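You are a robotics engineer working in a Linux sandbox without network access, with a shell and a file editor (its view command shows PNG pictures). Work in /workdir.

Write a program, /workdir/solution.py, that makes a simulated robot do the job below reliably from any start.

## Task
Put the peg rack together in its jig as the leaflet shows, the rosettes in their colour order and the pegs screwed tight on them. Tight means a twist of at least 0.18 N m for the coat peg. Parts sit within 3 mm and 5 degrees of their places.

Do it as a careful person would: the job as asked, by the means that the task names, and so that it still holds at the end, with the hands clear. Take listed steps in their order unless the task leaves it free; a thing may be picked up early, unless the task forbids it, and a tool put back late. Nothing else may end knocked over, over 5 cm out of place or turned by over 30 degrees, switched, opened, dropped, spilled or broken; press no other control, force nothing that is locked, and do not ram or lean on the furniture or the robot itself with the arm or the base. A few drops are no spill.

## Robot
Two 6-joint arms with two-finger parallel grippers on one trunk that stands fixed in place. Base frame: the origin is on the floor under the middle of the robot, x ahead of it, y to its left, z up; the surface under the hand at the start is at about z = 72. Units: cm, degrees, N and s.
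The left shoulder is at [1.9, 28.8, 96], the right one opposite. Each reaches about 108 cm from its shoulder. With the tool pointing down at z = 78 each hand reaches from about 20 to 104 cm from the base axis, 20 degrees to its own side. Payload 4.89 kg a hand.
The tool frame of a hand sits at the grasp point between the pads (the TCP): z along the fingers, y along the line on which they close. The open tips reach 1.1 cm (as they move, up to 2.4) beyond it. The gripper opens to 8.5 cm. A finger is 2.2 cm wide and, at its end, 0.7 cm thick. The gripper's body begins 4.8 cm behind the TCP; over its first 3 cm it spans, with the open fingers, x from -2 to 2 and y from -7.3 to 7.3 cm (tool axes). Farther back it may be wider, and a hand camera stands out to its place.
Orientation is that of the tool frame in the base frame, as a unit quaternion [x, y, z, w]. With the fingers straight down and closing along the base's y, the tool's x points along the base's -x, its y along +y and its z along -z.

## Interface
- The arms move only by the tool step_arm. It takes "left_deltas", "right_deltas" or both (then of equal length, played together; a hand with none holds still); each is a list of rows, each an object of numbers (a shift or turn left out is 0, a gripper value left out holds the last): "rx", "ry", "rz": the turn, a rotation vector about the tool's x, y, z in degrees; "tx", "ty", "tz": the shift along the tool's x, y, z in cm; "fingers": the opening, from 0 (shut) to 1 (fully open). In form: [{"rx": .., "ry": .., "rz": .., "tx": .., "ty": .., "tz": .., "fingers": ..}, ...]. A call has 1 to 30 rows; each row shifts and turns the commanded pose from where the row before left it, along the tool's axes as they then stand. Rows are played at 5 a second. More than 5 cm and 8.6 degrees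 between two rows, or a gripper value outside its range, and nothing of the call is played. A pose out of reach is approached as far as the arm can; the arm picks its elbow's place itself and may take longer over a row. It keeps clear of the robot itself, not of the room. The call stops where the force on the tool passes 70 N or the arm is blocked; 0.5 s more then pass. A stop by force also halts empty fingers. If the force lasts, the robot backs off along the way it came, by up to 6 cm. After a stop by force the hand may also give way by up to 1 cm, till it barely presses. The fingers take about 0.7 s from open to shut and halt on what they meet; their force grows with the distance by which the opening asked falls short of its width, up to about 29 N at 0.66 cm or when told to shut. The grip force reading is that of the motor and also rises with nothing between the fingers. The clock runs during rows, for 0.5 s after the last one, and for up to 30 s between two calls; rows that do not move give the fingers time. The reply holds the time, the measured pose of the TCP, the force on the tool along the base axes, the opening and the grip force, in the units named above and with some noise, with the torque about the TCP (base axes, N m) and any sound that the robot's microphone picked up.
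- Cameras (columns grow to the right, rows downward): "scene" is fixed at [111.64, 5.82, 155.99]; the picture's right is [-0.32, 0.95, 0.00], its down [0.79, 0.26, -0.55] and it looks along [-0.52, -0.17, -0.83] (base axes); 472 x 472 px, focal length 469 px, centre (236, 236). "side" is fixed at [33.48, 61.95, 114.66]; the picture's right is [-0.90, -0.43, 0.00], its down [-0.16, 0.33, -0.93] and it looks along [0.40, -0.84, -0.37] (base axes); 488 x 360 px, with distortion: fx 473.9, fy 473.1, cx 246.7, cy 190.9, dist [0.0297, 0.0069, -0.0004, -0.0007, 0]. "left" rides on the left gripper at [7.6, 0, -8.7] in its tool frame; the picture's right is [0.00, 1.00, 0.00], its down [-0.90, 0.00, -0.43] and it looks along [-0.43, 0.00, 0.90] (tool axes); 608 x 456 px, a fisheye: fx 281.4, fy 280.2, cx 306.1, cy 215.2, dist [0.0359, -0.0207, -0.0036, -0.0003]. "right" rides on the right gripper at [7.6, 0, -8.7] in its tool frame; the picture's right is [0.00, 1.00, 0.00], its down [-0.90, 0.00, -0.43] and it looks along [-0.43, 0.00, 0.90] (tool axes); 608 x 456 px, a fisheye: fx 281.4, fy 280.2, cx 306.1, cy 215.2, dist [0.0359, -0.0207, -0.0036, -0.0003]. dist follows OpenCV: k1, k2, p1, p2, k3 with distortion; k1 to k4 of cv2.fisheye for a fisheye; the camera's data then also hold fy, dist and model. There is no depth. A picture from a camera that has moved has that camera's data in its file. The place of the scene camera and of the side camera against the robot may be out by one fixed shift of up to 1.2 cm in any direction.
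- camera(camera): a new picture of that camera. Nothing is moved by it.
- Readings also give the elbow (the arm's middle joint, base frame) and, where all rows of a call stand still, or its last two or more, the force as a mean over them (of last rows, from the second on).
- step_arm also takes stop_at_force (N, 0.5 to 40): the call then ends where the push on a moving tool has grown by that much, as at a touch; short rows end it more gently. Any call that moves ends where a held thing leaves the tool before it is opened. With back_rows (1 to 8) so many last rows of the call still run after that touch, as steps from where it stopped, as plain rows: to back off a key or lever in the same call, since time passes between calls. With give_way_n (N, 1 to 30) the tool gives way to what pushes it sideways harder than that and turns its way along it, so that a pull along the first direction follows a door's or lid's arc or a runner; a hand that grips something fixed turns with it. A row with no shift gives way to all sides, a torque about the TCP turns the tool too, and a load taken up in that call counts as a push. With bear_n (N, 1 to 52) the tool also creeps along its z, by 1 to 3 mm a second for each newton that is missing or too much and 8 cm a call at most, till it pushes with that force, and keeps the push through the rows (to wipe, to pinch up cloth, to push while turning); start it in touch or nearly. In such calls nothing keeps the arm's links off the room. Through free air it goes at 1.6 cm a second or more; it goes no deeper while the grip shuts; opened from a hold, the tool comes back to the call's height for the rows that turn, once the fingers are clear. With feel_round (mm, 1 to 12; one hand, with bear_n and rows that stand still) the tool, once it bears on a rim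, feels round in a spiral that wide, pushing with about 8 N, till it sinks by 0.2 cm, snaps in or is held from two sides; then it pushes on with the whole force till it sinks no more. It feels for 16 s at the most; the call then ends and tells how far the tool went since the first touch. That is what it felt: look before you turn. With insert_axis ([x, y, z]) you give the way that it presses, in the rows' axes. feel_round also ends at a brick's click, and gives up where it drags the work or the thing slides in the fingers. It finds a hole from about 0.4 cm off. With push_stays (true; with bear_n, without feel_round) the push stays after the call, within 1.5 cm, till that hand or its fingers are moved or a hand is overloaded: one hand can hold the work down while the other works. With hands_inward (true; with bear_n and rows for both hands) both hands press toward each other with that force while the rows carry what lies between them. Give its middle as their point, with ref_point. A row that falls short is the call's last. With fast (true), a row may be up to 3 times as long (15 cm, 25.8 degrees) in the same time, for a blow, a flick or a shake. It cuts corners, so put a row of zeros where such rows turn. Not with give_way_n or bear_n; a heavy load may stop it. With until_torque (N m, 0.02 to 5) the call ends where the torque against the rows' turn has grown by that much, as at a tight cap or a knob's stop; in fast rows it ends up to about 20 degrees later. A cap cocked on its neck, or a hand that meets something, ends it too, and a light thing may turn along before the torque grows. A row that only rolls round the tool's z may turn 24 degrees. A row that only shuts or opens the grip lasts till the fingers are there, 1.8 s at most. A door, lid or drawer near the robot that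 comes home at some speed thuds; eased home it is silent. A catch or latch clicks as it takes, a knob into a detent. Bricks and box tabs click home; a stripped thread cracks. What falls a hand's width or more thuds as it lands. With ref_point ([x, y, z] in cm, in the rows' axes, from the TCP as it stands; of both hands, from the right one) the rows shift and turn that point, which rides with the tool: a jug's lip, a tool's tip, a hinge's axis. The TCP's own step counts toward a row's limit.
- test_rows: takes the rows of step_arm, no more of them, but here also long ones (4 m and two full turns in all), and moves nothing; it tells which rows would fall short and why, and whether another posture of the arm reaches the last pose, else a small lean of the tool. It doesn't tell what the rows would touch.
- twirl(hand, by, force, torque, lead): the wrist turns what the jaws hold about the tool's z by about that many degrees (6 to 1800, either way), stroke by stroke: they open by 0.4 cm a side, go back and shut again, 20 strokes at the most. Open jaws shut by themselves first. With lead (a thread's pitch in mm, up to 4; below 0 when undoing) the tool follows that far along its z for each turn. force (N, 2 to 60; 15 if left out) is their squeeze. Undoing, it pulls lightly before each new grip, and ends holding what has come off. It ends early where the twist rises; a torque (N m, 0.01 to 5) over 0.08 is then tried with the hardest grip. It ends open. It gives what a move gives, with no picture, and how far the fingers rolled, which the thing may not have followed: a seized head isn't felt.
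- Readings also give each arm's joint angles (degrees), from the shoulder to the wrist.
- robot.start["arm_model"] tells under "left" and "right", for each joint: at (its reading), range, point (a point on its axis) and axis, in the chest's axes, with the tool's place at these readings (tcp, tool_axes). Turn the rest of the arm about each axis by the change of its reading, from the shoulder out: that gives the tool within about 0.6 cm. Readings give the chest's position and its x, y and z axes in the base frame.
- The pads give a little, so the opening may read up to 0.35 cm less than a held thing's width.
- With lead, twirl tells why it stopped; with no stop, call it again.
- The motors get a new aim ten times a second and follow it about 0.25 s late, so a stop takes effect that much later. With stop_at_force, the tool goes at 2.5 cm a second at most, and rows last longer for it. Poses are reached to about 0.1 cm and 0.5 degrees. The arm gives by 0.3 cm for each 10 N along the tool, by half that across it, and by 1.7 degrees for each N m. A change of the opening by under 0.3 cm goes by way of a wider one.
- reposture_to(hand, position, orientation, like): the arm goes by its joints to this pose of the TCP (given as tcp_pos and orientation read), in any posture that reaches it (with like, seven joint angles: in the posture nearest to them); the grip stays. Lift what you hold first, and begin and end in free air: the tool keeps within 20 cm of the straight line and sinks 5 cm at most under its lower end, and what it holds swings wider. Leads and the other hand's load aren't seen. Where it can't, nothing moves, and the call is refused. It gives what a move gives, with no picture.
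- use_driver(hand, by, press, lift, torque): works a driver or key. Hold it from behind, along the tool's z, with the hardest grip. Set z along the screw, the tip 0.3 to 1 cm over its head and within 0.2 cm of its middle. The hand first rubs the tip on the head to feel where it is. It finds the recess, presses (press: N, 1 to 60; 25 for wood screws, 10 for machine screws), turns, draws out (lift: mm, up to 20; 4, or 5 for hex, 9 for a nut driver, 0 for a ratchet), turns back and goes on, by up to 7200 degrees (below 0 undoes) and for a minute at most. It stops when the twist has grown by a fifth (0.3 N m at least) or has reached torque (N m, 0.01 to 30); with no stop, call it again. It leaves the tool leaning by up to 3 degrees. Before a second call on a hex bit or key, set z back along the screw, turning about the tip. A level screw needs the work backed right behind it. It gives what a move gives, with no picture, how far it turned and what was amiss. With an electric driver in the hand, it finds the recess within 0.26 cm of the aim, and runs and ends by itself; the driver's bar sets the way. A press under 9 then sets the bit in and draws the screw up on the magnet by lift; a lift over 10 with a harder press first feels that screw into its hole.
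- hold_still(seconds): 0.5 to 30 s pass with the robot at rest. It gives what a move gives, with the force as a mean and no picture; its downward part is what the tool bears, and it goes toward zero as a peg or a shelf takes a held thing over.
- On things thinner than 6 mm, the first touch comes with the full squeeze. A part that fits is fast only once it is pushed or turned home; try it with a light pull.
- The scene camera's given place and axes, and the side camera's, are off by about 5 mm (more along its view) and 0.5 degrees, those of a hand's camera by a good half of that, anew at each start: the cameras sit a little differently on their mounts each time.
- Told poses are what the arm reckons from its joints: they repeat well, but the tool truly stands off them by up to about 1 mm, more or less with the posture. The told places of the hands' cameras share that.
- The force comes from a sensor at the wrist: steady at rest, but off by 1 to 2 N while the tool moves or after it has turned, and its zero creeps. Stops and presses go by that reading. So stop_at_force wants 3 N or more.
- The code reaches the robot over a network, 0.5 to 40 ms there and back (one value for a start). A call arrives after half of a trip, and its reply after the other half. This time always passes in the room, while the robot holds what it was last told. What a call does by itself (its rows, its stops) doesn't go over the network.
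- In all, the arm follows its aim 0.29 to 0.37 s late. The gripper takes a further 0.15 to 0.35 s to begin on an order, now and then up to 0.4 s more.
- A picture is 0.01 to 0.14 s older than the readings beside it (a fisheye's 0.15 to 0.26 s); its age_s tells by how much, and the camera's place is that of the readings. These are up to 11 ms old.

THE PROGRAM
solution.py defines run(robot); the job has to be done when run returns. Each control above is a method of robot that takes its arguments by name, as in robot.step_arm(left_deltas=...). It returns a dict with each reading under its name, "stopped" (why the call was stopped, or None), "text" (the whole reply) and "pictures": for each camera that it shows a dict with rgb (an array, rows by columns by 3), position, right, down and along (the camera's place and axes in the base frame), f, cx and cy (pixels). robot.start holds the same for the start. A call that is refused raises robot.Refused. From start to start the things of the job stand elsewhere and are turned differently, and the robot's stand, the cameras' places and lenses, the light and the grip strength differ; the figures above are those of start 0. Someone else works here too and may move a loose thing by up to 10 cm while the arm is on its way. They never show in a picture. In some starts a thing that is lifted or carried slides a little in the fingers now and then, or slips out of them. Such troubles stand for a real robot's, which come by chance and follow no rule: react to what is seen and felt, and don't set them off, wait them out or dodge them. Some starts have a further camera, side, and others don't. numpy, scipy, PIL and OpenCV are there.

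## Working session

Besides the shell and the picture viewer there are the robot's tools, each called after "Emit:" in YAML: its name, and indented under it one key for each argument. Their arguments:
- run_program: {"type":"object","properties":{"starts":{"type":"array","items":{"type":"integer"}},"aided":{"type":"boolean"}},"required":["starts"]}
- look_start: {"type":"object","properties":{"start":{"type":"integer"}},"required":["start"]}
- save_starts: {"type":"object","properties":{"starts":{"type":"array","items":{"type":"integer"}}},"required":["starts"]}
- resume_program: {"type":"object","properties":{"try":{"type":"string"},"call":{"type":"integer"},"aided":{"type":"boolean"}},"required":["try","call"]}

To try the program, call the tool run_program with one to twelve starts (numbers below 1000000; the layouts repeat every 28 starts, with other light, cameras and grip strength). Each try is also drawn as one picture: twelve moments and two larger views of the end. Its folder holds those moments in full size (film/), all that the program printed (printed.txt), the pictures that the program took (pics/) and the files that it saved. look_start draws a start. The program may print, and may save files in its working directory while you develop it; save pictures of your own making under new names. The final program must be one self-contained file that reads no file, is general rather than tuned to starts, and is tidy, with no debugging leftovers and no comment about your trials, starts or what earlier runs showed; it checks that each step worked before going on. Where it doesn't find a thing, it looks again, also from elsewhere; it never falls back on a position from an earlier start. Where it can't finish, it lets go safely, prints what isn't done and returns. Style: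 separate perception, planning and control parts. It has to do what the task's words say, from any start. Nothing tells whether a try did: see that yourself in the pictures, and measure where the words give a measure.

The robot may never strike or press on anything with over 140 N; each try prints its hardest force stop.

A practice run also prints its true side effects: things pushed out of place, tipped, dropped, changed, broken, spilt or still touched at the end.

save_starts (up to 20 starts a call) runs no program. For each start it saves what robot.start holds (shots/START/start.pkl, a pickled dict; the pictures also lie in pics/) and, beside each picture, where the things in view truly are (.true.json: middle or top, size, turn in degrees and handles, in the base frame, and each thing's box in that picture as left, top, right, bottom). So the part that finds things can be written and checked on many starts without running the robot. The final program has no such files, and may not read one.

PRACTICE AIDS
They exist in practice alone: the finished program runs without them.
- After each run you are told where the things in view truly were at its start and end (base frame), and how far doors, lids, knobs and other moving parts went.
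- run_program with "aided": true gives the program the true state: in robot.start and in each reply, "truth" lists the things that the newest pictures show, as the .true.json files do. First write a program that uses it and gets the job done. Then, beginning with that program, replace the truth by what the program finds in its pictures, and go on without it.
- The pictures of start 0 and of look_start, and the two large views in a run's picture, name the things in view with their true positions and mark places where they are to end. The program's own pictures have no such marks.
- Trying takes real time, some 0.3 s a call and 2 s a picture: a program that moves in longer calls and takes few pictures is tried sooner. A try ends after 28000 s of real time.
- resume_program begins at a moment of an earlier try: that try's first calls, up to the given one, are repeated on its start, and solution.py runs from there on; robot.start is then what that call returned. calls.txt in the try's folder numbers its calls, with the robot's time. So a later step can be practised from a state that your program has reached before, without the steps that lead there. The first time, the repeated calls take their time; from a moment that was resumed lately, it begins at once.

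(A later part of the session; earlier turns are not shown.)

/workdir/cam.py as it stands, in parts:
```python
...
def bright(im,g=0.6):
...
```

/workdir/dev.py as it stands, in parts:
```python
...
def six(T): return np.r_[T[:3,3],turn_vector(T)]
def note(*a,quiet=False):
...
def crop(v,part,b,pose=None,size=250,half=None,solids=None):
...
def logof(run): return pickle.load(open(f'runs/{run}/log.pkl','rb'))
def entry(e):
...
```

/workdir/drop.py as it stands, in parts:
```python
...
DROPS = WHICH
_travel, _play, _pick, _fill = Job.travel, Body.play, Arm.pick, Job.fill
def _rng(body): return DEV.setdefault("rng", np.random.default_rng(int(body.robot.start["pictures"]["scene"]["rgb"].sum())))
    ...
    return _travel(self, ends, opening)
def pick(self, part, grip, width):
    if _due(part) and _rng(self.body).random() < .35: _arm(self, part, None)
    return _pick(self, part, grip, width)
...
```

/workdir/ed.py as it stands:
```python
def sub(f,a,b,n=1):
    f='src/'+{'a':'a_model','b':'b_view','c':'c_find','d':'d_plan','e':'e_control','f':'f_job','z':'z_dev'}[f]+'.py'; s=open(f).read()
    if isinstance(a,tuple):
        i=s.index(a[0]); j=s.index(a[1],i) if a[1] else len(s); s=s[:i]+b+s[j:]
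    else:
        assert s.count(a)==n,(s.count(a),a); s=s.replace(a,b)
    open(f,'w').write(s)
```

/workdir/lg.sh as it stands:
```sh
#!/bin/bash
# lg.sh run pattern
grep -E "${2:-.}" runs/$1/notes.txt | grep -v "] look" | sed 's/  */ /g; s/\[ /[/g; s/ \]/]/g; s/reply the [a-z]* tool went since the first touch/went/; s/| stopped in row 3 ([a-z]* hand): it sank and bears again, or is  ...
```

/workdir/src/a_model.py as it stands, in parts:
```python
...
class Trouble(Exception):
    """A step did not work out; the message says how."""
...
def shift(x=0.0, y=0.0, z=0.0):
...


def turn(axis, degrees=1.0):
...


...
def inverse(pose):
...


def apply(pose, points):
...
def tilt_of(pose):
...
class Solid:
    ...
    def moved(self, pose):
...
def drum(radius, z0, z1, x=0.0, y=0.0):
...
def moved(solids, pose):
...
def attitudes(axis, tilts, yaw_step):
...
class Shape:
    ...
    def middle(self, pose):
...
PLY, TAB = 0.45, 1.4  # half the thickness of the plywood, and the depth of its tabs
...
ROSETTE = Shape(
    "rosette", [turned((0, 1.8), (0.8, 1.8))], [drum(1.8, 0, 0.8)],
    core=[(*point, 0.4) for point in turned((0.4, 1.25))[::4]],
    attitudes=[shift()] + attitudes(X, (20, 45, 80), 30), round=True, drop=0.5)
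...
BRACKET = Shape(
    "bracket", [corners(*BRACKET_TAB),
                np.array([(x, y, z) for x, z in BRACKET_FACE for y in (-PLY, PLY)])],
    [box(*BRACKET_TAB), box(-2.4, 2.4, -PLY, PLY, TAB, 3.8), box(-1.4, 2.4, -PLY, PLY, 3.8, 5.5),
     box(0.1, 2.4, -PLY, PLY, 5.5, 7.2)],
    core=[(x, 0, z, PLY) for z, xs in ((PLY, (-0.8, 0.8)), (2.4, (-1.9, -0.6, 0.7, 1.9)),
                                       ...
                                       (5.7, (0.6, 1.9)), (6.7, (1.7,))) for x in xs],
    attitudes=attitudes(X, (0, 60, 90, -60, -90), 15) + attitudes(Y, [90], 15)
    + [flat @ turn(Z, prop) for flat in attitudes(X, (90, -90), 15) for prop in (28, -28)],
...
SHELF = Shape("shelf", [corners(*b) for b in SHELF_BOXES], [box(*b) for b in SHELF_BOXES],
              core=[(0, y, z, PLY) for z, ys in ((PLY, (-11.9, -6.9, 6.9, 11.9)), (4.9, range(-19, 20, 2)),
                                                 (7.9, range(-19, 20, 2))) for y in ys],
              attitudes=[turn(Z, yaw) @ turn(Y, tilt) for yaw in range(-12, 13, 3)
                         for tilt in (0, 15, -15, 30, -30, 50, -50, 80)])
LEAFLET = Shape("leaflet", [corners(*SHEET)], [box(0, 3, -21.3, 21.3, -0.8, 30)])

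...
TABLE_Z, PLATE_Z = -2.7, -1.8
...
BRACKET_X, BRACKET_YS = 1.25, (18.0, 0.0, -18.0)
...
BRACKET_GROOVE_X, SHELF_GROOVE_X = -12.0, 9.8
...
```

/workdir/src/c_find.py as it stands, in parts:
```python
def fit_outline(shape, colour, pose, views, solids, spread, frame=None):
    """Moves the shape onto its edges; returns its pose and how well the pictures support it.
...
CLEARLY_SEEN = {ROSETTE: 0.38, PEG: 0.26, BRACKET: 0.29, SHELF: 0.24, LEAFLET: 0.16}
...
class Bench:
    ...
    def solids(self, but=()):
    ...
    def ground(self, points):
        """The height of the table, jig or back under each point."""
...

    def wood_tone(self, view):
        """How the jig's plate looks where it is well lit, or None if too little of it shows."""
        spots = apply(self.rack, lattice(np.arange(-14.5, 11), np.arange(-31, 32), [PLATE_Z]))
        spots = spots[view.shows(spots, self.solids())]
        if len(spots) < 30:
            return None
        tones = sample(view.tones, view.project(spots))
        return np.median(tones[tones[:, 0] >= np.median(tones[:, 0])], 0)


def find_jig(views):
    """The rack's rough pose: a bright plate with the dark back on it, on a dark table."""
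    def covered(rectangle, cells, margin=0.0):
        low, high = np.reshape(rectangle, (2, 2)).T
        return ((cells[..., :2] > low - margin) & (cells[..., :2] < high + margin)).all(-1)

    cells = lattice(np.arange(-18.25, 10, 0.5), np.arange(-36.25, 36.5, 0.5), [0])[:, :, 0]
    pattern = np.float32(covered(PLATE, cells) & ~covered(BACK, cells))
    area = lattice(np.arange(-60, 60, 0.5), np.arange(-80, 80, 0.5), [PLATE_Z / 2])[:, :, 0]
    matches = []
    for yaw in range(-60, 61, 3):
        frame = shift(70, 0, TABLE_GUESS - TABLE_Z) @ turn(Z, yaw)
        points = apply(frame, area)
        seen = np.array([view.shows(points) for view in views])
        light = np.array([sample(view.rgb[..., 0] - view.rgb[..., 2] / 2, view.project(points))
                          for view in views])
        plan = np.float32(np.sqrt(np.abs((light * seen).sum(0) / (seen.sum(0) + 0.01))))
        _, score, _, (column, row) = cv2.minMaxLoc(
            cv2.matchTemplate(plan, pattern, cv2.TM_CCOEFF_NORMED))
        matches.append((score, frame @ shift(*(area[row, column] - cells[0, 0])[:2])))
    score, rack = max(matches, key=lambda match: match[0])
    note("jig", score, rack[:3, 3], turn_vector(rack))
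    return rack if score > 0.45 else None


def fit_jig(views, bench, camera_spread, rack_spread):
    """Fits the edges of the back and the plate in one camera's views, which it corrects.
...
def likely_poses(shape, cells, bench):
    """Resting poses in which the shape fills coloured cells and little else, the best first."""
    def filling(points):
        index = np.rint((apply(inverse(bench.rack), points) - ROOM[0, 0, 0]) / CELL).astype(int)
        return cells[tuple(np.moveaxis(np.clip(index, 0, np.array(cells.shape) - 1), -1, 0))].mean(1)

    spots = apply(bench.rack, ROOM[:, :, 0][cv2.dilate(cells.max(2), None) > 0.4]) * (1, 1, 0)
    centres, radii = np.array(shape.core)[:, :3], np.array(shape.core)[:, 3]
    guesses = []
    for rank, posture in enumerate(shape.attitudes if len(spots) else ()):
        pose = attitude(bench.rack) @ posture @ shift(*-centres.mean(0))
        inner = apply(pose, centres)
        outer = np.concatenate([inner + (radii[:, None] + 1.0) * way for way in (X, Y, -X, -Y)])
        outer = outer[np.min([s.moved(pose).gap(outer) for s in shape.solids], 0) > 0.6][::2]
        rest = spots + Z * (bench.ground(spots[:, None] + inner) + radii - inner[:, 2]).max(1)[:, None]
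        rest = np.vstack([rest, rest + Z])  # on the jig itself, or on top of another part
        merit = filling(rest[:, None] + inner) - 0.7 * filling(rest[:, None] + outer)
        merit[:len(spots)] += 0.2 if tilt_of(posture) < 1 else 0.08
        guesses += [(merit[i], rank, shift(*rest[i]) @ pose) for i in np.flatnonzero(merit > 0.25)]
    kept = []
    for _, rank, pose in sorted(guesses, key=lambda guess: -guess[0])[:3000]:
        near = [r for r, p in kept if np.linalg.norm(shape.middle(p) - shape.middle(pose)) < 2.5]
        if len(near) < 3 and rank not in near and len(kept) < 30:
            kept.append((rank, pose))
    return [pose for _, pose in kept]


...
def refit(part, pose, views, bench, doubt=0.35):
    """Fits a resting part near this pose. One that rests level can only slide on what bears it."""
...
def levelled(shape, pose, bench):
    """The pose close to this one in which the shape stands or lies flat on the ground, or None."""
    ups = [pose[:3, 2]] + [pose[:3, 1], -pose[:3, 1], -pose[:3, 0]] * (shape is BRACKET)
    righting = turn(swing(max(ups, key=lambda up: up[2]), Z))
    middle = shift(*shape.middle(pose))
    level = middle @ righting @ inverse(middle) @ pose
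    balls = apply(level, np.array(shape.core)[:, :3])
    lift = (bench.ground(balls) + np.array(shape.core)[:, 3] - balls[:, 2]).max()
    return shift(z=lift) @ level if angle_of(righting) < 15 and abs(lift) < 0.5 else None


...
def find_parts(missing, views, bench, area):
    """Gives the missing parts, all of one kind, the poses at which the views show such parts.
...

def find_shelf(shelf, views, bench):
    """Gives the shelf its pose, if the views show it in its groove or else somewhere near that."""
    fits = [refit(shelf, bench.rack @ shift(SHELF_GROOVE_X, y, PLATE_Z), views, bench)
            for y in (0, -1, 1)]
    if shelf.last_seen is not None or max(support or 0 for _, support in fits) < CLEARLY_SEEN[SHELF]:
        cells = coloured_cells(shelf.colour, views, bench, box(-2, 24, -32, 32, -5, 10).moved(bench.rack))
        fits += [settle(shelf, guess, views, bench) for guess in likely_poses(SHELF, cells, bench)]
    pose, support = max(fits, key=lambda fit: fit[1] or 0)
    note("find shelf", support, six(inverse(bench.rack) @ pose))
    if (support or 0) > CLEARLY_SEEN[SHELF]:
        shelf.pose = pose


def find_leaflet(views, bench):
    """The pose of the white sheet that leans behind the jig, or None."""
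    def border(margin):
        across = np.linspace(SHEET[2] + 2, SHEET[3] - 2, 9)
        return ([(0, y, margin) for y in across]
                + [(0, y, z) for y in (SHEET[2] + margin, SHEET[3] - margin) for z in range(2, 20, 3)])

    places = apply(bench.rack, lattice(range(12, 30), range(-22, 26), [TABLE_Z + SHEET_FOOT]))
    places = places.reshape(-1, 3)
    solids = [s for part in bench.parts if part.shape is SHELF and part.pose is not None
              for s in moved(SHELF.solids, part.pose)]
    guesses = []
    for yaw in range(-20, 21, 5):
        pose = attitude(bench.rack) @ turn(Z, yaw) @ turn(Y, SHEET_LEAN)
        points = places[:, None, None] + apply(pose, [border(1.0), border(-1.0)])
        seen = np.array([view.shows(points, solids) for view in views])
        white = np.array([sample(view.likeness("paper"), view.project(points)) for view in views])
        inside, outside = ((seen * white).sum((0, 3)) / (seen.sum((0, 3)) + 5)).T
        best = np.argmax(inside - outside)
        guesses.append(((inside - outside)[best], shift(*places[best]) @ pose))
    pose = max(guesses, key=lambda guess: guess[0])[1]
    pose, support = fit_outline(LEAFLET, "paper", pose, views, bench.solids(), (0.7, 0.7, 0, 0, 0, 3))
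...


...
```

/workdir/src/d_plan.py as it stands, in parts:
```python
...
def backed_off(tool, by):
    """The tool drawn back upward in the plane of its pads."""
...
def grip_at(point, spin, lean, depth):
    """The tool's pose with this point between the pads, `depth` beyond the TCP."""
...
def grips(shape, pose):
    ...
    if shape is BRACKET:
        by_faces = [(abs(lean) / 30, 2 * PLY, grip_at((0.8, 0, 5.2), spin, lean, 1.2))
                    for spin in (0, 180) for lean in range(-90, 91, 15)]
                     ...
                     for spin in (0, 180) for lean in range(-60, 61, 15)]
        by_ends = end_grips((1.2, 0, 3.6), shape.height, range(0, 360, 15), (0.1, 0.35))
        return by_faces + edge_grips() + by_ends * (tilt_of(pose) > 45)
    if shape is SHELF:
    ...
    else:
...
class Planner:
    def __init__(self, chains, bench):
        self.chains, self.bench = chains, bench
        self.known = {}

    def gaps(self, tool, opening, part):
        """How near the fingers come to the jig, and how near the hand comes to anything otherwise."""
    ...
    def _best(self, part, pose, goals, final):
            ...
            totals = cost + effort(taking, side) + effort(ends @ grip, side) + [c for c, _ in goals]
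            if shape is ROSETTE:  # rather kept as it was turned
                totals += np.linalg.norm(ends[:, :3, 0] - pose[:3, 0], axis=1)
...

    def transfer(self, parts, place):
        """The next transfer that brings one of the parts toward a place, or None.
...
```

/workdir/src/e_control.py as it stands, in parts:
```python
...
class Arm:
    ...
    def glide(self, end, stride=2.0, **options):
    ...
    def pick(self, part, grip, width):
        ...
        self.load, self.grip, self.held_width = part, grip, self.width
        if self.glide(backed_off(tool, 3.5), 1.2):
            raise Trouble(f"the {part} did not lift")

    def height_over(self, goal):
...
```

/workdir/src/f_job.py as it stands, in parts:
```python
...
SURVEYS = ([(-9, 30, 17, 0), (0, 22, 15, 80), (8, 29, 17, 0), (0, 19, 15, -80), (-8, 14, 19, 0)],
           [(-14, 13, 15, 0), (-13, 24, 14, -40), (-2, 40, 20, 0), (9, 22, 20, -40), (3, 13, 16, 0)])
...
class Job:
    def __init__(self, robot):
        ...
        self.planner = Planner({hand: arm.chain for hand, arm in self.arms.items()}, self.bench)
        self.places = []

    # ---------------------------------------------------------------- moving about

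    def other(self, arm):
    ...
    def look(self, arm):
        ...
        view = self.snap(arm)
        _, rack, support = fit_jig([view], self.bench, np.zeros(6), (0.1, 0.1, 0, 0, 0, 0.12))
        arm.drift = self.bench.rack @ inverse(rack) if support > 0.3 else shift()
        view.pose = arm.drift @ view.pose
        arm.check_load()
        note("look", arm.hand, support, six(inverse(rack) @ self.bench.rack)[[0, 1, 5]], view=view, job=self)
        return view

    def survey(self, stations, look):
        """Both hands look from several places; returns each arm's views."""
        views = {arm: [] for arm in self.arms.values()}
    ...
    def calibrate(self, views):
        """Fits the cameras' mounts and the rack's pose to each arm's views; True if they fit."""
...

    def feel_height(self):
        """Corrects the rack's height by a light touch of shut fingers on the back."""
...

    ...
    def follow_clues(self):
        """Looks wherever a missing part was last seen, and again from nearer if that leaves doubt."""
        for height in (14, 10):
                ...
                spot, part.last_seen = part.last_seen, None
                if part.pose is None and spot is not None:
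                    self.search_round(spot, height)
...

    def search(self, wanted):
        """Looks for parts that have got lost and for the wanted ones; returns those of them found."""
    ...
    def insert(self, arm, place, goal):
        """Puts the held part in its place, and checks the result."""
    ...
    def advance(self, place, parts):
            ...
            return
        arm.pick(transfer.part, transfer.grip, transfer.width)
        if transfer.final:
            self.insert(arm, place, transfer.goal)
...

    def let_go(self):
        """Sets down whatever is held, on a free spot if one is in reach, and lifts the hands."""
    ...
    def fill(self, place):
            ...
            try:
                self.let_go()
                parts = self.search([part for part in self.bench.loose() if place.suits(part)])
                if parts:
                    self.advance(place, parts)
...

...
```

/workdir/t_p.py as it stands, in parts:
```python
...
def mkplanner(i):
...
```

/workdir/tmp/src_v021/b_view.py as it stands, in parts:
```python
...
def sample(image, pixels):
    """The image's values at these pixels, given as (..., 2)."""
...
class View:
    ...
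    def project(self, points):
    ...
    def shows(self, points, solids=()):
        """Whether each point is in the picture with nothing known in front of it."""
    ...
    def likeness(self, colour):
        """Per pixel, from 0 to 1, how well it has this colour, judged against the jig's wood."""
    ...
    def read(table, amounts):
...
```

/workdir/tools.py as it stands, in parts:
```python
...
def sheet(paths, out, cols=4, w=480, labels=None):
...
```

```bash
cd /workdir && cat tmp/x1.txt; cat > tmp/v5.py <<'E'
exec(open('dev.py').read())
ims=[]
for run,ns in (('022_start400',(128,130)),('022_start406',(220,222)),('022_start402',(374,376))):
    for e in logof(run):
        if e['n'] in ns and e['view']:
            b,v=entry(e); im=bright(v.rgb,.8).astype(float); k=v.likeness('ply')[...,None]*.8
            ims.append(np.uint8(im*(1-k)+k*(255,0,255))[:300,:,::-1].copy())
sheet(ims,'tmp/o.png',2,700)
E
python3 tmp/v5.py
```

```text
(no output)
```

View /workdir/tmp/o.png

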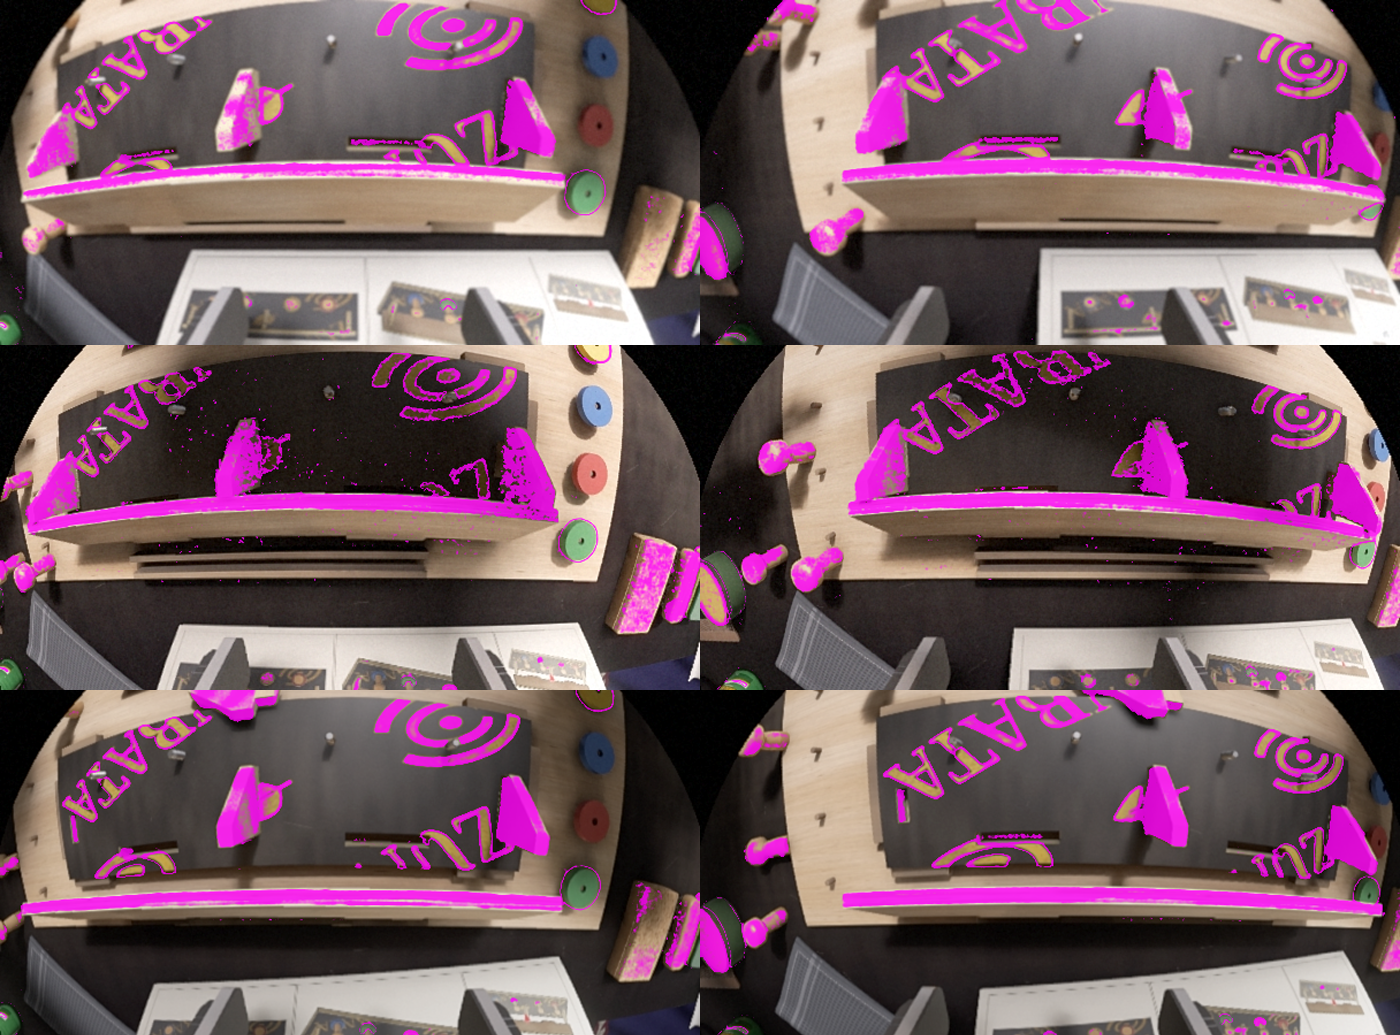

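```bash
cd /workdir && cat tmp/x1.txt; python3 - <<'E'
import sys; sys.path.insert(0,'.')
from ed import sub
sub('c',('def find_shelf(','def find_leaflet('),'''def find_ridge(views, bench):
    """The pose of the shelf's upper edge, whose plies make a long yellowish stripe, or None."""
    ys = np.linspace(-19.2, 19.2, 14)
    zigzag = np.resize((1, -1), len(ys))
    on, beside = 0.2 * zigzag + 1j * ys, np.r_[0.9 * zigzag + 1j * ys, 19.9j, -19.9j]

    def merit(guesses):
        x, y, z, yaw = guesses.T[..., None]
        flat = x + 1j * y + np.r_[on, beside] * np.exp(1j * np.radians(yaw))
        points = apply(bench.rack, np.stack(np.broadcast_arrays(flat.real, flat.imag, z), -1))
        like = sum(view.shows(points) * sample(view.likeness("ply"), view.project(points))
                   for view in views) / (sum(view.shows(points) for view in views) + 0.5)
        return like[:, :len(on)].mean(1) - 0.6 * like[:, len(on):].mean(1)

    chance = np.random.default_rng(0)
    low, high = (0, -10, 2, -15), (20, 10, 9, 15)
    guesses = chance.uniform(low, high, (12000, 4))
    for scatter in np.geomspace(1, 0.05, 8):
        best = guesses[np.argsort(-np.hstack([merit(few) for few in np.split(guesses, 10)]))[:30]]
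        guesses = np.repeat(best, 40, 0) + scatter * chance.normal(0, (0.6, 2, 1, 1.5), (1200, 4))
        guesses = np.clip(guesses, low, high)
    note("ridge", float(merit(best[:1])[0]), best[0])
    return bench.rack @ shift(*best[0, :3]) @ turn(Z, best[0, 3]) if merit(best[:1]) > 0.3 else None


def find_shelf(shelf, views, bench):
    """Gives the shelf its pose, if the views show it in its groove, or standing or leaning near it."""
    in_groove = bench.rack @ shift(SHELF_GROOVE_X, 0, PLATE_Z)
    ridge = find_ridge(views, bench)
    x, y, z = (0, 0, 0) if ridge is None else apply(inverse(in_groove) @ ridge, -SHELF.height * Z)
    if abs(x) < 0.7 and abs(z) < 0.8:
        fits = [refit(shelf, in_groove @ shift(y=y), views, bench)]
    else:
        leaning = [ridge @ turn(Y, lean) @ shift(z=-SHELF.height) for lean in range(-60, 61, 6)]
        fits = [fit_outline(SHELF, shelf.colour, pose, views, bench.solids(),
                            (0.08, 0.3, 0.15, 0.4, 2.5, 0.2), ridge)
                for pose in leaning if abs(bench.sunk_by(SHELF, pose)) < 0.8]
        note("leans", *[(round(six(p)[4]), round(s or 0, 2)) for p, s in fits])
    pose, support = max(fits, key=lambda fit: fit[1] or 0, default=(None, 0))
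    note("find shelf", support, six(inverse(bench.rack) @ pose @ shift(z=4.2)) if fits else None)
    if (support or 0) > CLEARLY_SEEN[SHELF]:
        shelf.pose = pose


''')
sub('c','''    def wood_tone(self, view):''','''    def sunk_by(self, shape, pose):
        """How far a shape at this pose would have to rise to rest on the ground."""
        core = np.array(shape.core)
        balls = apply(pose, core[:, :3])
        return (self.ground(balls) + core[:, 3] - balls[:, 2]).max()

    def wood_tone(self, view):''')
sub('c',('    balls = apply(level, np','    return shift(z=lift)'),'''    lift = bench.sunk_by(shape, level)
''')
sub('a',('              core=[(0, y, z, PLY)','LEAFLET = Shape'),'''              core=[(0, y, z, PLY) for y in (-11.9, -6.9, 6.9, 11.9) for z in (PLY, 2, 4)])
''')
E
cat > t_shelf.py <<'E'
exec(open('dev.py').read())
def go(run,a,c):
    L=[e for e in logof(run) if a<e['n']<=c and e['view'] and e['tag']=='look']; E=[entry(e) for e in L]
    b=E[-1][0]; V=[v for _,v in E]; t=time.time()
    p=[p for p in b.parts if p.shape is SHELF][0]; p.pose=None
    T=[t for e in L for t in e['truth'] or [] if t['name']=='rack shelf']
    print('==',run,c,len(V),*((apply(inverse(b.rack),T[-1]['centre']),T[-1]['tilt']) if T else ())); find_shelf(p,V,b); print('  ',round(time.time()-t,1))
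for s,ns in ((400,(130,137,153,160)),(402,(376,)),(406,(222,229))):
    for n in ns: go(f'022_start{s}',n-5,n)
go('020_start284',140,156);go('020_start284',156,171);go('020_start282',295,310);go('020_start297',345,360)
print(__import__("resource").getrusage(0).ru_maxrss // 1024)
E
python3 t_shelf.py
```

```text
rosette 306 [0.07 0.1  0.16 0.24 0.43] bad 0.016339869281045753
peg 306 [0.04 0.08 0.13 0.18 0.35] bad 0.00980392156862745
== 022_start400 130 3 [ 7.42 -0.18  2.87] 39
ridge 0.68 [ 4.62 -0.27  6.09  0.06]
leans (-43, 0.38) (-39, 0.38) (-39, 0.38) (-19, 0.27) (-13, 0.43) (-12, 0.43) (37, 0.2) (39, 0.2) (48, 0.2)
find shelf 0.43 [  5.59  -0.1    2.3    0.13 -12.89  -0.07]
   7.7
== 022_start400 137 3 [ 7.42 -0.18  2.87] 39
ridge 0.74 [ 4.72 -0.1   5.85 -0.11]
leans (-43, 0.38) (-43, 0.38) (-43, 0.38) (-27, 0.31) (-20, 0.27) (-13, 0.26) (44, 0.19) (50, 0.19) (50, 0.2)
find shelf 0.38 [  7.6    0.03   2.94  -0.21 -43.47   0.01]
   7.6
== 022_start400 153 3 [ 6.82 -0.18  2.27] 52
ridge 0.76 [3.48 0.11 4.71 0.11]
leans (-63, 0.4) (-54, 0.43) (-54, 0.43) (-36, 0.35) (52, 0.14) (61, 0.16)
find shelf 0.43 [  6.88  -0.13   2.2    0.03 -53.92   0.04]
   7.1
== 022_start400 160 3 [ 6.82 -0.18  2.27] 52
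ridge 0.58 [ 3.5   0.08  4.77 -0.21]
leans (-55, 0.43) (-55, 0.43) (-34, 0.28) (-27, 0.37) (53, 0.16) (59, 0.16)
find shelf 0.43 [  6.89  -0.17   2.33   0.02 -55.19  -0.09]
   7.4
== 022_start402 376 3 [ 8.16 -0.09  3.03] 26
ridge 0.82 [6.09 0.05 6.89 0.21]
leans (-31, 0.34) (-26, 0.39) (-26, 0.38) (-16, 0.36) (-2, 0.36) (-2, 0.36) (28, 0.19) (34, 0.19) (44, 0.1)
find shelf 0.39 [  8.01  -0.02   3.31   0.09 -26.43   0.06]
   7.6
== 022_start406 222 3 [5.61 0.13 2.11] 27
ridge 0.8 [ 3.66  0.31  5.8  -0.58]
leans (-44, 0.29) (-36, 0.28) (-27, 0.42) (-27, 0.42) (-27, 0.42) (42, 0.19) (42, 0.19) (52, 0.1)
find shelf 0.42 [  5.66   0.22   2.13  -0.22 -27.5   -0.54]
   7.3
== 022_start406 229 3 [5.61 0.13 2.11] 27
ridge 0.77 [ 3.64  0.62  5.7  -0.44]
leans (-44, 0.29) (-34, 0.31) (-27, 0.43) (-27, 0.43) (42, 0.2) (42, 0.19) (56, 0.11)
find shelf 0.43 [  5.63   0.27   2.16  -0.29 -27.3   -0.5 ]
   7.4
== 020_start284 156 11 [ 9.78 -0.1   2.32] 0
ridge 0.86 [ 9.93  0.02  6.34 -0.02]
find shelf 0.35 [ 9.82 -0.02  2.4   0.    0.   -0.  ]
   20.9
== 020_start284 171 10 [ 9.78 -0.1   2.32] 0
ridge 0.84 [9.81 0.06 6.47 0.09]
find shelf 0.42 [ 9.82 -0.01  2.4   0.    0.   -0.  ]
   17.3
== 020_start282 310 10 [9.79 0.05 2.44] 0
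ridge 0.84 [ 9.98 -0.    6.23  0.03]
find shelf 0.34 [ 9.81 -0.02  2.4   0.    0.    0.  ]
   18.6
== 020_start297 360 10 [ 9.84 -0.02  2.39] 0
ridge 0.84 [10.05 -0.17  6.16 -0.2 ]
find shelf 0.35 [ 9.83 -0.05  2.4   0.    0.   -0.  ]
   18.6
228
```

```bash
cd /workdir && cat runs/01[58]*/notes.txt runs/02[01]*/notes.txt runs/022_start40[1-7]/notes.txt | grep "] look" | python3 -c "
import sys,re,numpy as np
R=np.array([[float(l.split()[5])]+list(map(float,re.findall(r'\[(.*?)\]',l)[1].split())) for l in sys.stdin]);print(len(R),np.percentile(R[:,0],[0,.1,.5,1,5,50]),np.percentile(np.abs(R[:,1:]),[50,99,100],axis=0))"; awk '{x=substr($1,2)+0; if (x>=170 && $4=="look") printf "%s:%s ",x,$6}' runs/022_start400/notes.txt; echo; for s in 401 402 403 404 405 406 407; do echo == $s; python3 tt.py 022_start$s bracket | grep -v "t 0 \[-1.[48]"; done
```

```text
3223 [0.25    0.27222 0.42    0.44    0.48    0.6    ] [[0.04 0.03 0.03]
 [0.15 0.15 0.15]
 [0.26 0.26 0.33]]
171:0.67 172:0.46 180:0.52 181:0.29 184:0.52 185:0.26 193:0.5 194:0.27 197:0.51 198:0.26 201:0.51 202:0.28 215:0.21 217:0.21 219:0.23 222:0.2 224:0.27 226:0.28 229:0.21 231:0.27 233:0.24 236:0.08 243:0.17 244:0.02 252:0.01 253:0.03 256:0.01 257:0.03 265:0.01 266:0.03 278:0.05 280:0.11 282:0.16 285:0.03 287:0.04 289:0.03 292:0.07 301:0.05 303:0.07 305:0.09 308:0.08 317:0.05 319:0.04 321:0.09 324:0.08 333:0.06 335:0.11 337:0.09 340:0.05 342:0.09 344:0.08 347:0.05 349:0.15 351:0.14 
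== 401
34 bracket [-12.1  15.4  -0.3] y 91.0 t 129 [-4.6  3.7]
107 bracket [-8.2  8.1 -0.6] y -33.0 t 110 [-3.3  2. ]
296 bracket [-17.8  -5.9  -1.7] y -118.0 t 101 [-3.2 -0.5]
== 402
33 bracket [-2.9 16.3  0.3] y -73.0 t 90 [0.  0.9]
48 bracket [-6.5 -1.9  0. ] y 180.0 t 90 [-1.8  2. ]
99 bracket [-11.6  18.   -1.5] y -1.0 t 90 [-1.8 -0.9]
148 bracket [-6.7 -1.7 -0.1] y 180.0 t 90 [-1.8  1.7]
== 403
33 bracket [-3.5 16.1  0.4] y -72.0 t 90 [0.  0.9]
48 bracket [ 1.9 10.   0.4] y 138.0 t 90 [0.  0.9]
64 bracket [-12.1 -14.2   0.6] y -92.0 t 90 [-1.8  3. ]
101 bracket [-11.5  18.   -1.4] y 1.0 t 90 [-1.8 -0.9]
== 404
34 bracket [-12.    3.3   0.5] y -90.0 t 90 [-1.8  3. ]
34 bracket [-12.   -5.8   0.5] y -89.0 t 90 [-1.8  3. ]
34 bracket [-12.  -14.5   0.5] y -90.0 t 90 [-1.8  3. ]
== 405
33 bracket [-1.1 21.   0. ] y -7.0 t 114 [-2.  2.]
78 bracket [4.1 5.4 0.4] y 77.0 t 90 [0.  0.9]
122 bracket [-1.  21.9  0.4] y -8.0 t 90 [0.  0.9]
122 bracket [ 1.6 18.1  2.9] y 0.0 t 8 [-1.   6.8]
138 bracket [-11.4  17.9  -1.4] y 179.0 t 90 [-1.8 -0.9]
222 bracket [ 2.1 18.   2.9] y 0.0 t 19 [-1.3  7.1]
== 406
48 bracket [-1.1 21.   0. ] y -6.0 t 114 [-2.  2.]
114 bracket [-1.2 21.7  0.5] y -8.0 t 90 [0.  0.9]
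114 bracket [ 1.5 17.8  2.9] y 0.0 t 8 [-1.   6.8]
127 bracket [-12.1 -14.3   0.6] y -94.0 t 90 [-1.8  3. ]
189 bracket [ 2.  17.9  2.9] y 0.0 t 20 [-1.3  7.1]
218 bracket [ 1.  17.9  3.4] y 0.0 t 0 [-0.2  7. ]
== 407
34 bracket [-12.    3.3   0.6] y -90.0 t 90 [-1.8  3. ]
34 bracket [-12.1  -5.6   0.6] y -90.0 t 90 [-1.8  3. ]
34 bracket [-12.1 -14.3   0.6] y -90.0 t 90 [-1.8  3. ]
```

```bash
cd /workdir && grep -E "look (left|right) 0\.[0-3]" runs/01[58]*/notes.txt runs/02[01]*/notes.txt runs/022_start40[1-7]/notes.txt | cut -c6-100; ./lg.sh 022_start401 "bracket|seat|set down|reply" 170 | awk '/DROP/{n++} n>=1' | grep -v "find bracket 0.2[0-4]\? " | head -50
```

```text
015_start104/notes.txt:[296 p67 671s] look right 0.38 [0.19 0.04 0.15]
022_start401/notes.txt:[284 p132 480s] look left 0.37 [-0.02 -0.1   0.04]
022_start401/notes.txt:[288 p134 483s] look left 0.38 [-0.01 -0.11  0.04]
022_start402/notes.txt:[111 p34 232s] look left 0.28 [ 0.09 -0.   -0.  ]
022_start402/notes.txt:[116 p36 238s] look left 0.3 [ 0.09 -0.04 -0.04]
022_start403/notes.txt:[78 p25 181s] look right 0.39 [-0.   -0.09 -0.02]
022_start403/notes.txt:[144 p42 307s] look left 0.33 [ 0.04  0.05 -0.01]
022_start404/notes.txt:[63 p27 142s] look left 0.27 [ 0.01 -0.05 -0.01]
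022_start404/notes.txt:[68 p29 149s] look left 0.34 [-0.01 -0.04 -0.02]
022_start405/notes.txt:[167 p61 326s] look left 0.25 [ 0.03  0.01 -0.01]
022_start405/notes.txt:[172 p63 332s] look left 0.31 [ 0.    0.02 -0.02]
022_start405/notes.txt:[216 p80 401s] look left 0.3 [ 0.06  0.01 -0.02]
022_start405/notes.txt:[222 p82 408s] look left 0.35 [ 0.03  0.02 -0.02]
022_start406/notes.txt:[183 p78 346s] look left 0.25 [ 0.18  0.   -0.01]
022_start406/notes.txt:[189 p80 353s] look left 0.26 [ 0.16 -0.02 -0.03]
[28 p12 87s] DROP bracket lift 7
[29 p12 89s] trouble the bracket slipped out of the fingers
[67 p31 145s] find bracket 0.26 [-12.06 15.75 0.55] 90.0
[89 p44 176s] find bracket 0.28 [-12.03 15.68 0.55] 90.0
[96 p47 192s] find bracket 0.29 [-12.05 15.68 0.55] 90.0
[96 p47 192s] ==== transfer bracket 0.91 left True [-12.01 -0.82 4.6 0 0. -90.48] [2.05 18. 5. 0 0 -0.]
[99 p48 200s] relook bracket 0.5 [-0.03 -0.01 0 0 0 0.47] | tb [0. 0.02 -0.] tilt 0
[102 p48 205s] gripped bracket 0.88 [0.03 -0.02 0.05 -0.16 0 -0.2]
[103 p48 206s] DROP bracket 5 12
[104 p48 210s] trouble the bracket slipped out of the fingers
[111 p51 217s] find bracket 0.26 [-7.13 7.99 -0.23] 92.34
[118 p54 227s] find bracket 0.25 [-7.13 7.96 -0.19] 91.12
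[147 p70 267s] gone? bracket 0.21 [-12.05 15.68 0.55]
[147 p70 267s] find bracket 0.25 [-7.18 7.99 -0.06] 90.56
[169 p83 301s] find bracket 0.25 [-7.12 7.97 -0.24] 93.09
[176 p86 310s] gone? bracket 0.2 [-12.05 15.68 0.55]
[176 p86 310s] find bracket 0.26 [-7.15 8.03 -0.1] 91.0
[176 p86 310s] ==== transfer bracket 1.25 left True [-11.95 -9.76 4.6 0 0 -89.84] [2.05 18. 5. 0 0 -0.]
[179 p87 318s] relook bracket 0.51 [0.03 -0.05 0 0 0 -0.36] | tb [-0.05 -0.04 -0.] tilt 0
[182 p87 322s] gripped bracket 0.88 [0.01 0 0.05 0.41 -0.08 -0.05]
[182 p87 322s] DROP bracket lift 7
[183 p87 325s] trouble the bracket slipped out of the fingers
[192 p90 337s] gone? bracket 0.2 [-12.05 15.68 0.55]
[192 p90 337s] find bracket 0.42 [-11.98 -8.94 1.8] 0.0
[192 p90 337s] find bracket 0.26 [3.16 -11.52 1.54] 96.25
[228 p109 389s] find bracket 0.26 [-7.15 8.01 -0.11] 90.82
[257 p125 434s] gone? bracket 0.22 [-12.05 15.68 0.55]
[257 p125 434s] find bracket 0.25 [-7.17 8.01 -0.08] 91.16
[257 p125 434s] ==== transfer bracket 1.25 left True [-11.98 -9.74 4.6 0 0 -90.12] [2.05 18. 5. 0 0 -0.]
[260 p126 441s] relook bracket 0.54 [0.06 0.01 0 0 0 -0.27] | tb [-0.02 -0.06 -0.] tilt 0
[263 p126 446s] gripped bracket 0.88 [-0.03 -0.06 0.06 0.32 -0.16 0.24]
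[268 p128 454s] held bracket 0.37 [0.03 0.01 -0.06 -0.62 0.4 -0.08] | tb [-0.02 0.07 0.07] tilt 0
[270 p128 457s] seat touch True 1.16
[271 p128 459s] seat borne [0 0.03 -0.01 0.28 -0.05 0.4]
[274 p130 461s] placed bracket 0.46 [-0.04 0 0.03 0.35 0.06 0.73] | tb [-0.02 0.02 -0.03] tilt 0
[274 p130 461s] ==== transfer bracket 5.4 left True [-12.05 16.73 2. -35.16 35.18 84.89] [-0.2 0 3.25 0 -45. -0.]
[277 p131 468s] relook bracket 0.39 [0. -0.03 0.02 -0.73 0 0.] | tb [0.05 -0.28 -0.95] tilt 129
[280 p131 472s] gripped bracket 0.88 [-0.03 -0.01 0.08 -0.07 -0.03 -0.31]
[285 p133 480s] held bracket 0.18 [0.07 0.01 -0.05 -0.17 -0.07 0.06] | tb [1. 0.07 -0.3] tilt 39
[285 p133 480s] held bracket 0.22 [-0.84 0.01 0.2 -0.07 -2.49 0.06] | tb [1. 0.07 -0.3] tilt 39
[289 p135 483s] held bracket 0.18 [0. 0.01 -0.03 -0.12 0.04 0.1] | tb [0.28 0.03 -0.76] tilt 42
[289 p135 483s] trouble the bracket does not show in the fingers as it should
[300 p138 502s] find bracket 0.41 [-17.83 -5.9 -1.38] 100.34
[322 p151 535s] find bracket 0.31 [-8.09 8.17 -0.69] 102.96
[322 p151 535s] ==== transfer bracket 11.42 right False [-18.07 -6.48 0.61 7.27 -43.8 -30.99] [-14.04 9. 1.37 -90. 0 155.88]
```

```bash
cd /workdir && ./lg.sh 022_start402 "bracket|seat|set down|reply" 170 | awk '{x=substr($1,2)+0} x>130 && x<200' | grep -v "find bracket 0.2[0-4]\? " | head -20
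```

```text
[131 p39 261s] seat touch True 1.26
[132 p39 262s] seat borne [-0.03 0.05 1.23 0.21 0.19 -0.18]
[133 p39 266s] went: [0.02, 0.07, -1.2] sank
[133 p39 266s] seat felt [-0.04 0.05 0.03 -0.25 0.31 -0.18]
[136 p41 268s] placed bracket 0.5 [0. 0.07 0.06 0.56 -0.22 0.2] | tb [-0.04 -0.03 -0.06] tilt 0
[136 p41 268s] ==== transfer bracket 20.1 left False [-7.97 1.95 2.33 -32.23 -19.09 83.75] [-11.5 13.89 1.03 11.77 11.77 -89.44]
[139 p42 277s] relook bracket 0.4 [0.05 0 -0.01 -0.74 -0.51 2.24] | tb [-0.11 -0.01 0.14] tilt 90
[142 p42 282s] gripped bracket 0.0 [0.03 -0.02 -0.18 0.1 0.13 0.17]
[143 p42 284s] trouble the fingers did not close on the bracket
[152 p45 299s] find bracket 0.34 [-6.79 -1.66 -0.13] 92.58
[152 p45 299s] ==== transfer bracket 21.55 left False [-8.07 1.79 1.82 29.09 -24.8 -87.04] [-11.5 14.45 0.82 0 0 90.]
[155 p46 311s] relook bracket 0.44 [0.02 0.07 0.08 1.57 -0.2 -1.5] | tb [-0.01 -0.04 0.13] tilt 90
[157 p46 314s] trouble the fingers met something on their way round the bracket
[166 p49 326s] find bracket 0.35 [-6.8 -1.66 -0.1] 91.49
[166 p49 326s] trouble there is no way to take hold of a bracket
[188 p62 354s] find bracket 0.3 [-6.82 -1.69 -0.07] 92.34
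[188 p62 354s] ==== transfer bracket 21.85 left False [-8.1 1.78 1.84 29.87 -26.22 -87.31] [-11.5 14.45 0.82 0 0 90.]
[191 p63 372s] relook bracket 0.43 [0.05 0.03 0.04 0.19 -0.58 -2.74] | tb [0.02 -0.01 0.07] tilt 90
[193 p63 375s] trouble the fingers met something on their way round the bracket
```

```bash
cd /workdir && cat > tmp/v6.py <<'E'
exec(open('dev.py').read())
ims=[]
for run in ('022_start403','022_start405','022_start402'):
  k=0
  for e in logof(run):
    if not e['view'] or e['tag']!='look' or any(a[4] is not None for a in e['arms'].values()): continue
    for i,p in enumerate(e['parts']):
        if p[0]=='bracket' and p[2] is not None and abs(p[2][2,1])>.99 and np.linalg.norm(e['view']['pose'][:3,3]-BRACKET.middle(p[2]))<24 and k<3:
            b,v=entry(e); P,s=refit(b.parts[i],p[2],[v],b,.2); c=crop(v,b.parts[i],b,P,400)
            if c is not None: ims.append(c); k+=1; print(run,e['n'],s)
sheet(ims[:6],'tmp/o.png',3,400)
E
python3 tmp/v6.py
```

```text
022_start403 50 0.43385175199217285
022_start403 52 0.3806707837834829
022_start403 83 0.41095183515099215
022_start405 103 0.42550612473172517
022_start405 123 0.4082788196946725
022_start405 126 0.4539026068381044
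022_start402 50 0.4364418928238446
022_start402 83 0.4660669859711979
022_start402 87 0.4368760634523523
```

View /workdir/tmp/o.png

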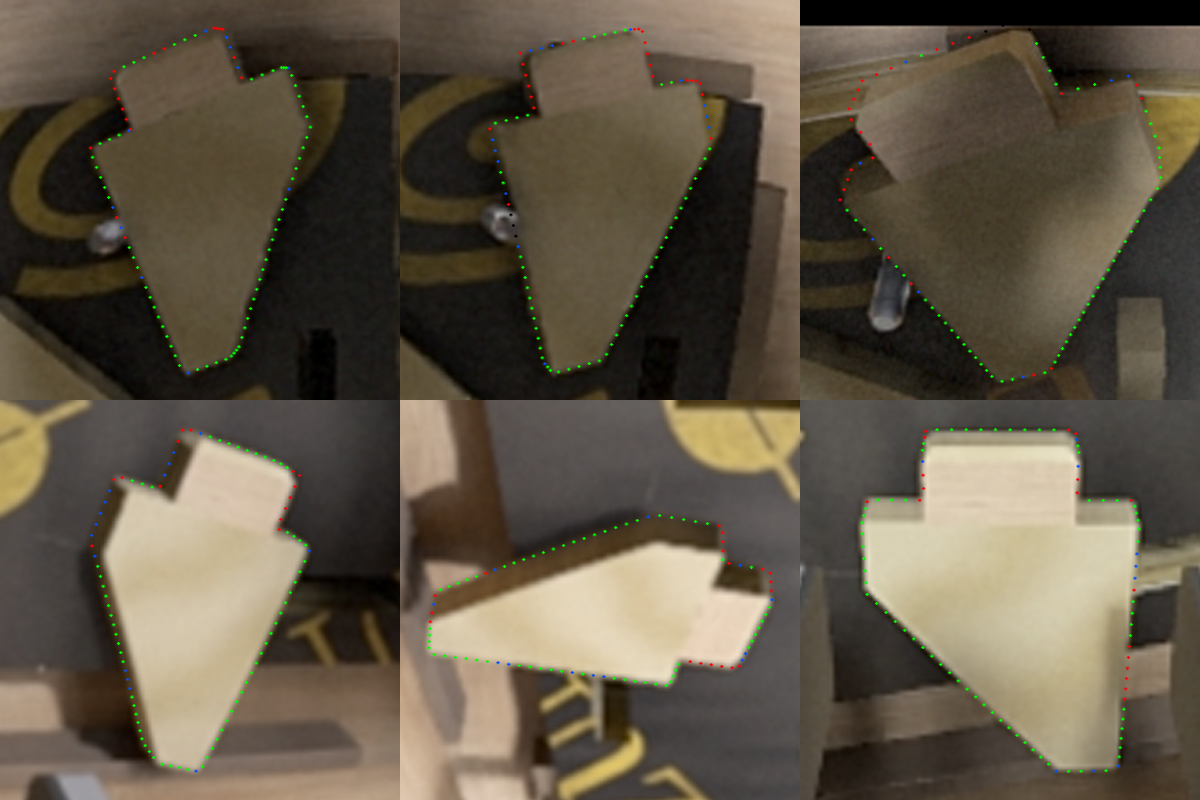

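```bash
cd /workdir && python3 - <<'E'
import sys; sys.path.insert(0,'.')
from ed import sub
sub('a','attitudes(Y, [90], 15)','attitudes(Y, (90, -40, -129), 15)')
sub('c','''        if len(near) < 3 and rank not in near and len(kept) < 30:''','''        if len(near) < per_spot and rank not in near and len(kept) < 21 + 3 * per_spot:''')
sub('c','''    kept = []
''','''    kept, per_spot = [], 3 if shape.round else 8
''')
sub('c','''        like = sum(view.shows(points) * sample(view.likeness("ply"), view.project(points))
                   for view in views) / (sum(view.shows(points) for view in views) + 0.5)
''','''        seen = np.array([view.shows(points) for view in views])
        like = np.array([sample(view.likeness("ply"), view.project(points)) for view in views])
        like = (seen * like).sum(0) / (seen.sum(0) + 0.5)
''')
sub('d',('        by_faces = [(abs(lean) / 30','        by_ends ='),'''        by_faces = [(cost + abs(lean) / 30, 2 * PLY, grip_at((x, 0, z), spin, lean, 1.2))
                    for cost, x, z in ((0, 0.8, 5.2), (2, -1.1, 3.6), (2, 1.2, 3.0))
                    for spin in (0, 180) for lean in range(-90, 136, 15)]
''')
sub('d','''        self.known = {}

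    def gaps(''','''        self.known = {}  # the risks worked out for the plan in hand
        self.failed = []  # poses of the tool at which a grip has failed

    def gaps(''')
sub('d','''            if shape is ROSETTE:  # rather''','''            totals += 2 * sum(np.abs(taking - tool).max() < 0.3 for tool in self.failed)
            if shape is ROSETTE:  # rather''')
sub('f','''        arm.pick(transfer.part, transfer.grip, transfer.width)
''','''        self.planner.failed.append(transfer.part.pose @ transfer.grip)
        arm.grasp(transfer.part, transfer.grip, transfer.width)
        self.planner.failed.pop()
        arm.lift()
''')
sub('e','''    def pick(self, part, grip, width):
        """From right over a part, with open fingers, takes it and lifts it."""''','''    def grasp(self, part, grip, width):
        """From right over a part, with open fingers, takes hold of it."""''')
sub('e','''        if self.glide(backed_off(tool, 3.5), 1.2):
            raise Trouble(f"the {part} did not lift")
''','''
    def lift(self):
        if self.glide(backed_off(self.pose, 3.5), 1.2):
            raise Trouble(f"the {self.load} did not lift")
''')
sub('f','''        _, rack, support = fit_jig([view], self.bench, np.zeros(6), (0.1, 0.1, 0, 0, 0, 0.12))
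        arm.drift = self.bench.rack @ inverse(rack) if support > 0.3 else shift()
''','''        _, rack, support = fit_jig([view], self.bench, np.zeros(6), (0.1, 0.1, 0, 0, 0, 0.12))
        arm.drift = self.bench.rack @ inverse(rack) if support > 0.3 else shift()
        self.misfits = 0 if support > 0.3 else self.misfits + 1
''')
sub('f','''view=view, job=self)
        return view
''','''view=view, job=self)
        if self.misfits >= 3:
            raise Trouble("the rack is not where it was")
        return view
''')
sub('f','''        self.places = []

''','''        self.places = []
        self.misfits = 0  # how many views in a row have not shown the rack in its place

''')
sub('f','''    def feel_height(self):''','''    def follow_rack(self):
        """Finds the rack anew if it has been shifted; the parts have mostly gone with it."""
        if self.misfits < 3:
            return
        old, taken = self.bench.rack, self.survey(SURVEYS[0], self.snap)
        rough = find_jig([view for own in taken.values() for view in own])
        if rough is not None:
            self.bench.rack = shift(z=old[2, 3] - rough[2, 3]) @ rough
        if not self.calibrate(taken):
            self.bench.rack = old
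            raise Trouble("the back is not to be seen in its jig")
        self.misfits = 0
        for thing in self.places + self.bench.parts:
            if thing.pose is not None and thing.shape is not LEAFLET:
                thing.pose = self.bench.rack @ inverse(old) @ thing.pose

    def feel_height(self):''')
sub('f','''                self.let_go()
                parts = self.search(''','''                self.let_go()
                self.follow_rack()
                parts = self.search(''')
sub('f','''                if part.pose is None and spot is not None:''','''                if part.pose is None and spot is not None and part.shape is not SHELF:''')
sub('f','''"""Looks wherever a missing part was last seen, and again from nearer if that leaves doubt."""''','''"""Looks wherever a small part was last seen, and again from nearer if that leaves doubt."""''')
E
sed -i 's/Arm\.pick/Arm.grasp/g' drop.py; cat > tmp/v4.py <<'E'
exec(open('t_p.py').read().split("if __name__")[0])
for run,a,c in (('022_start401',29,38),('022_start401',104,111),('022_start404',29,38),('022_start402',143,152)):
    E=[entry(e) for e in logof(run) if a<e['n']<=c and e['view']]
    b=E[-1][0]; V=[v for _,v in E]; t=time.time()
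    if run[-1]=='4':
        for p in b.parts:
            if p.shape is BRACKET: p.pose=None
    P=[p for p in b.parts if p.pose is None and p.shape is BRACKET]
    find_parts(P,V,b,drum(17,-5,10,-10,5).moved(b.rack)); print(run,len(V),[p.pose is not None and p.pose[2,:3] for p in P],time.time()-t)
    s,_,pl=mkplanner(int(run[-3:])%28); pl.bench=b; P=[p for p in P if p.pose is not None]
    if P:
        tr=pl.transfer(P,b.rack@shift(BRACKET_X,-18,-TAB)); print('   plan',pl.cost,tr and (tr.width,tr.final,180-tilt_of(tr.part.pose@tr.grip),180-tilt_of(tr.goal@tr.grip)))
print(__import__("resource").getrusage(0).ru_maxrss // 1024)
E
python3 tmp/v4.py
```

```text
find bracket 0.27 [-12.05  15.4   -0.39] 129.87
022_start401 3 [False] 4.541769027709961
find bracket 0.26 [-7.13  7.99 -0.23] 92.34
022_start401 3 [False] 3.939514636993408
find bracket 0.31 [-12.1    3.19   0.55] 90.0
find bracket 0.29 [-12.03  -5.94   0.55] 90.0
022_start404 3 [False, array([-1., -0., -0.]), array([-1., -0., -0.])] 4.540095329284668
   plan 15.361631545906578 (0.9, False, 30.000000000044253, 59.999999999999986)
find bracket 0.34 [-6.81 -1.66 -0.11] 91.57
find bracket 0.25 [ 0.33 16.23  3.26] 0.74
find bracket 0.24 [ 0.27 16.17  3.31] 1.0
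find bracket 0.21 [-7.87 -2.46  0.21] 62.56
022_start402 3 [array([-0.59, -0.8 , -0.03])] 4.206847190856934
   plan inf None
203
```

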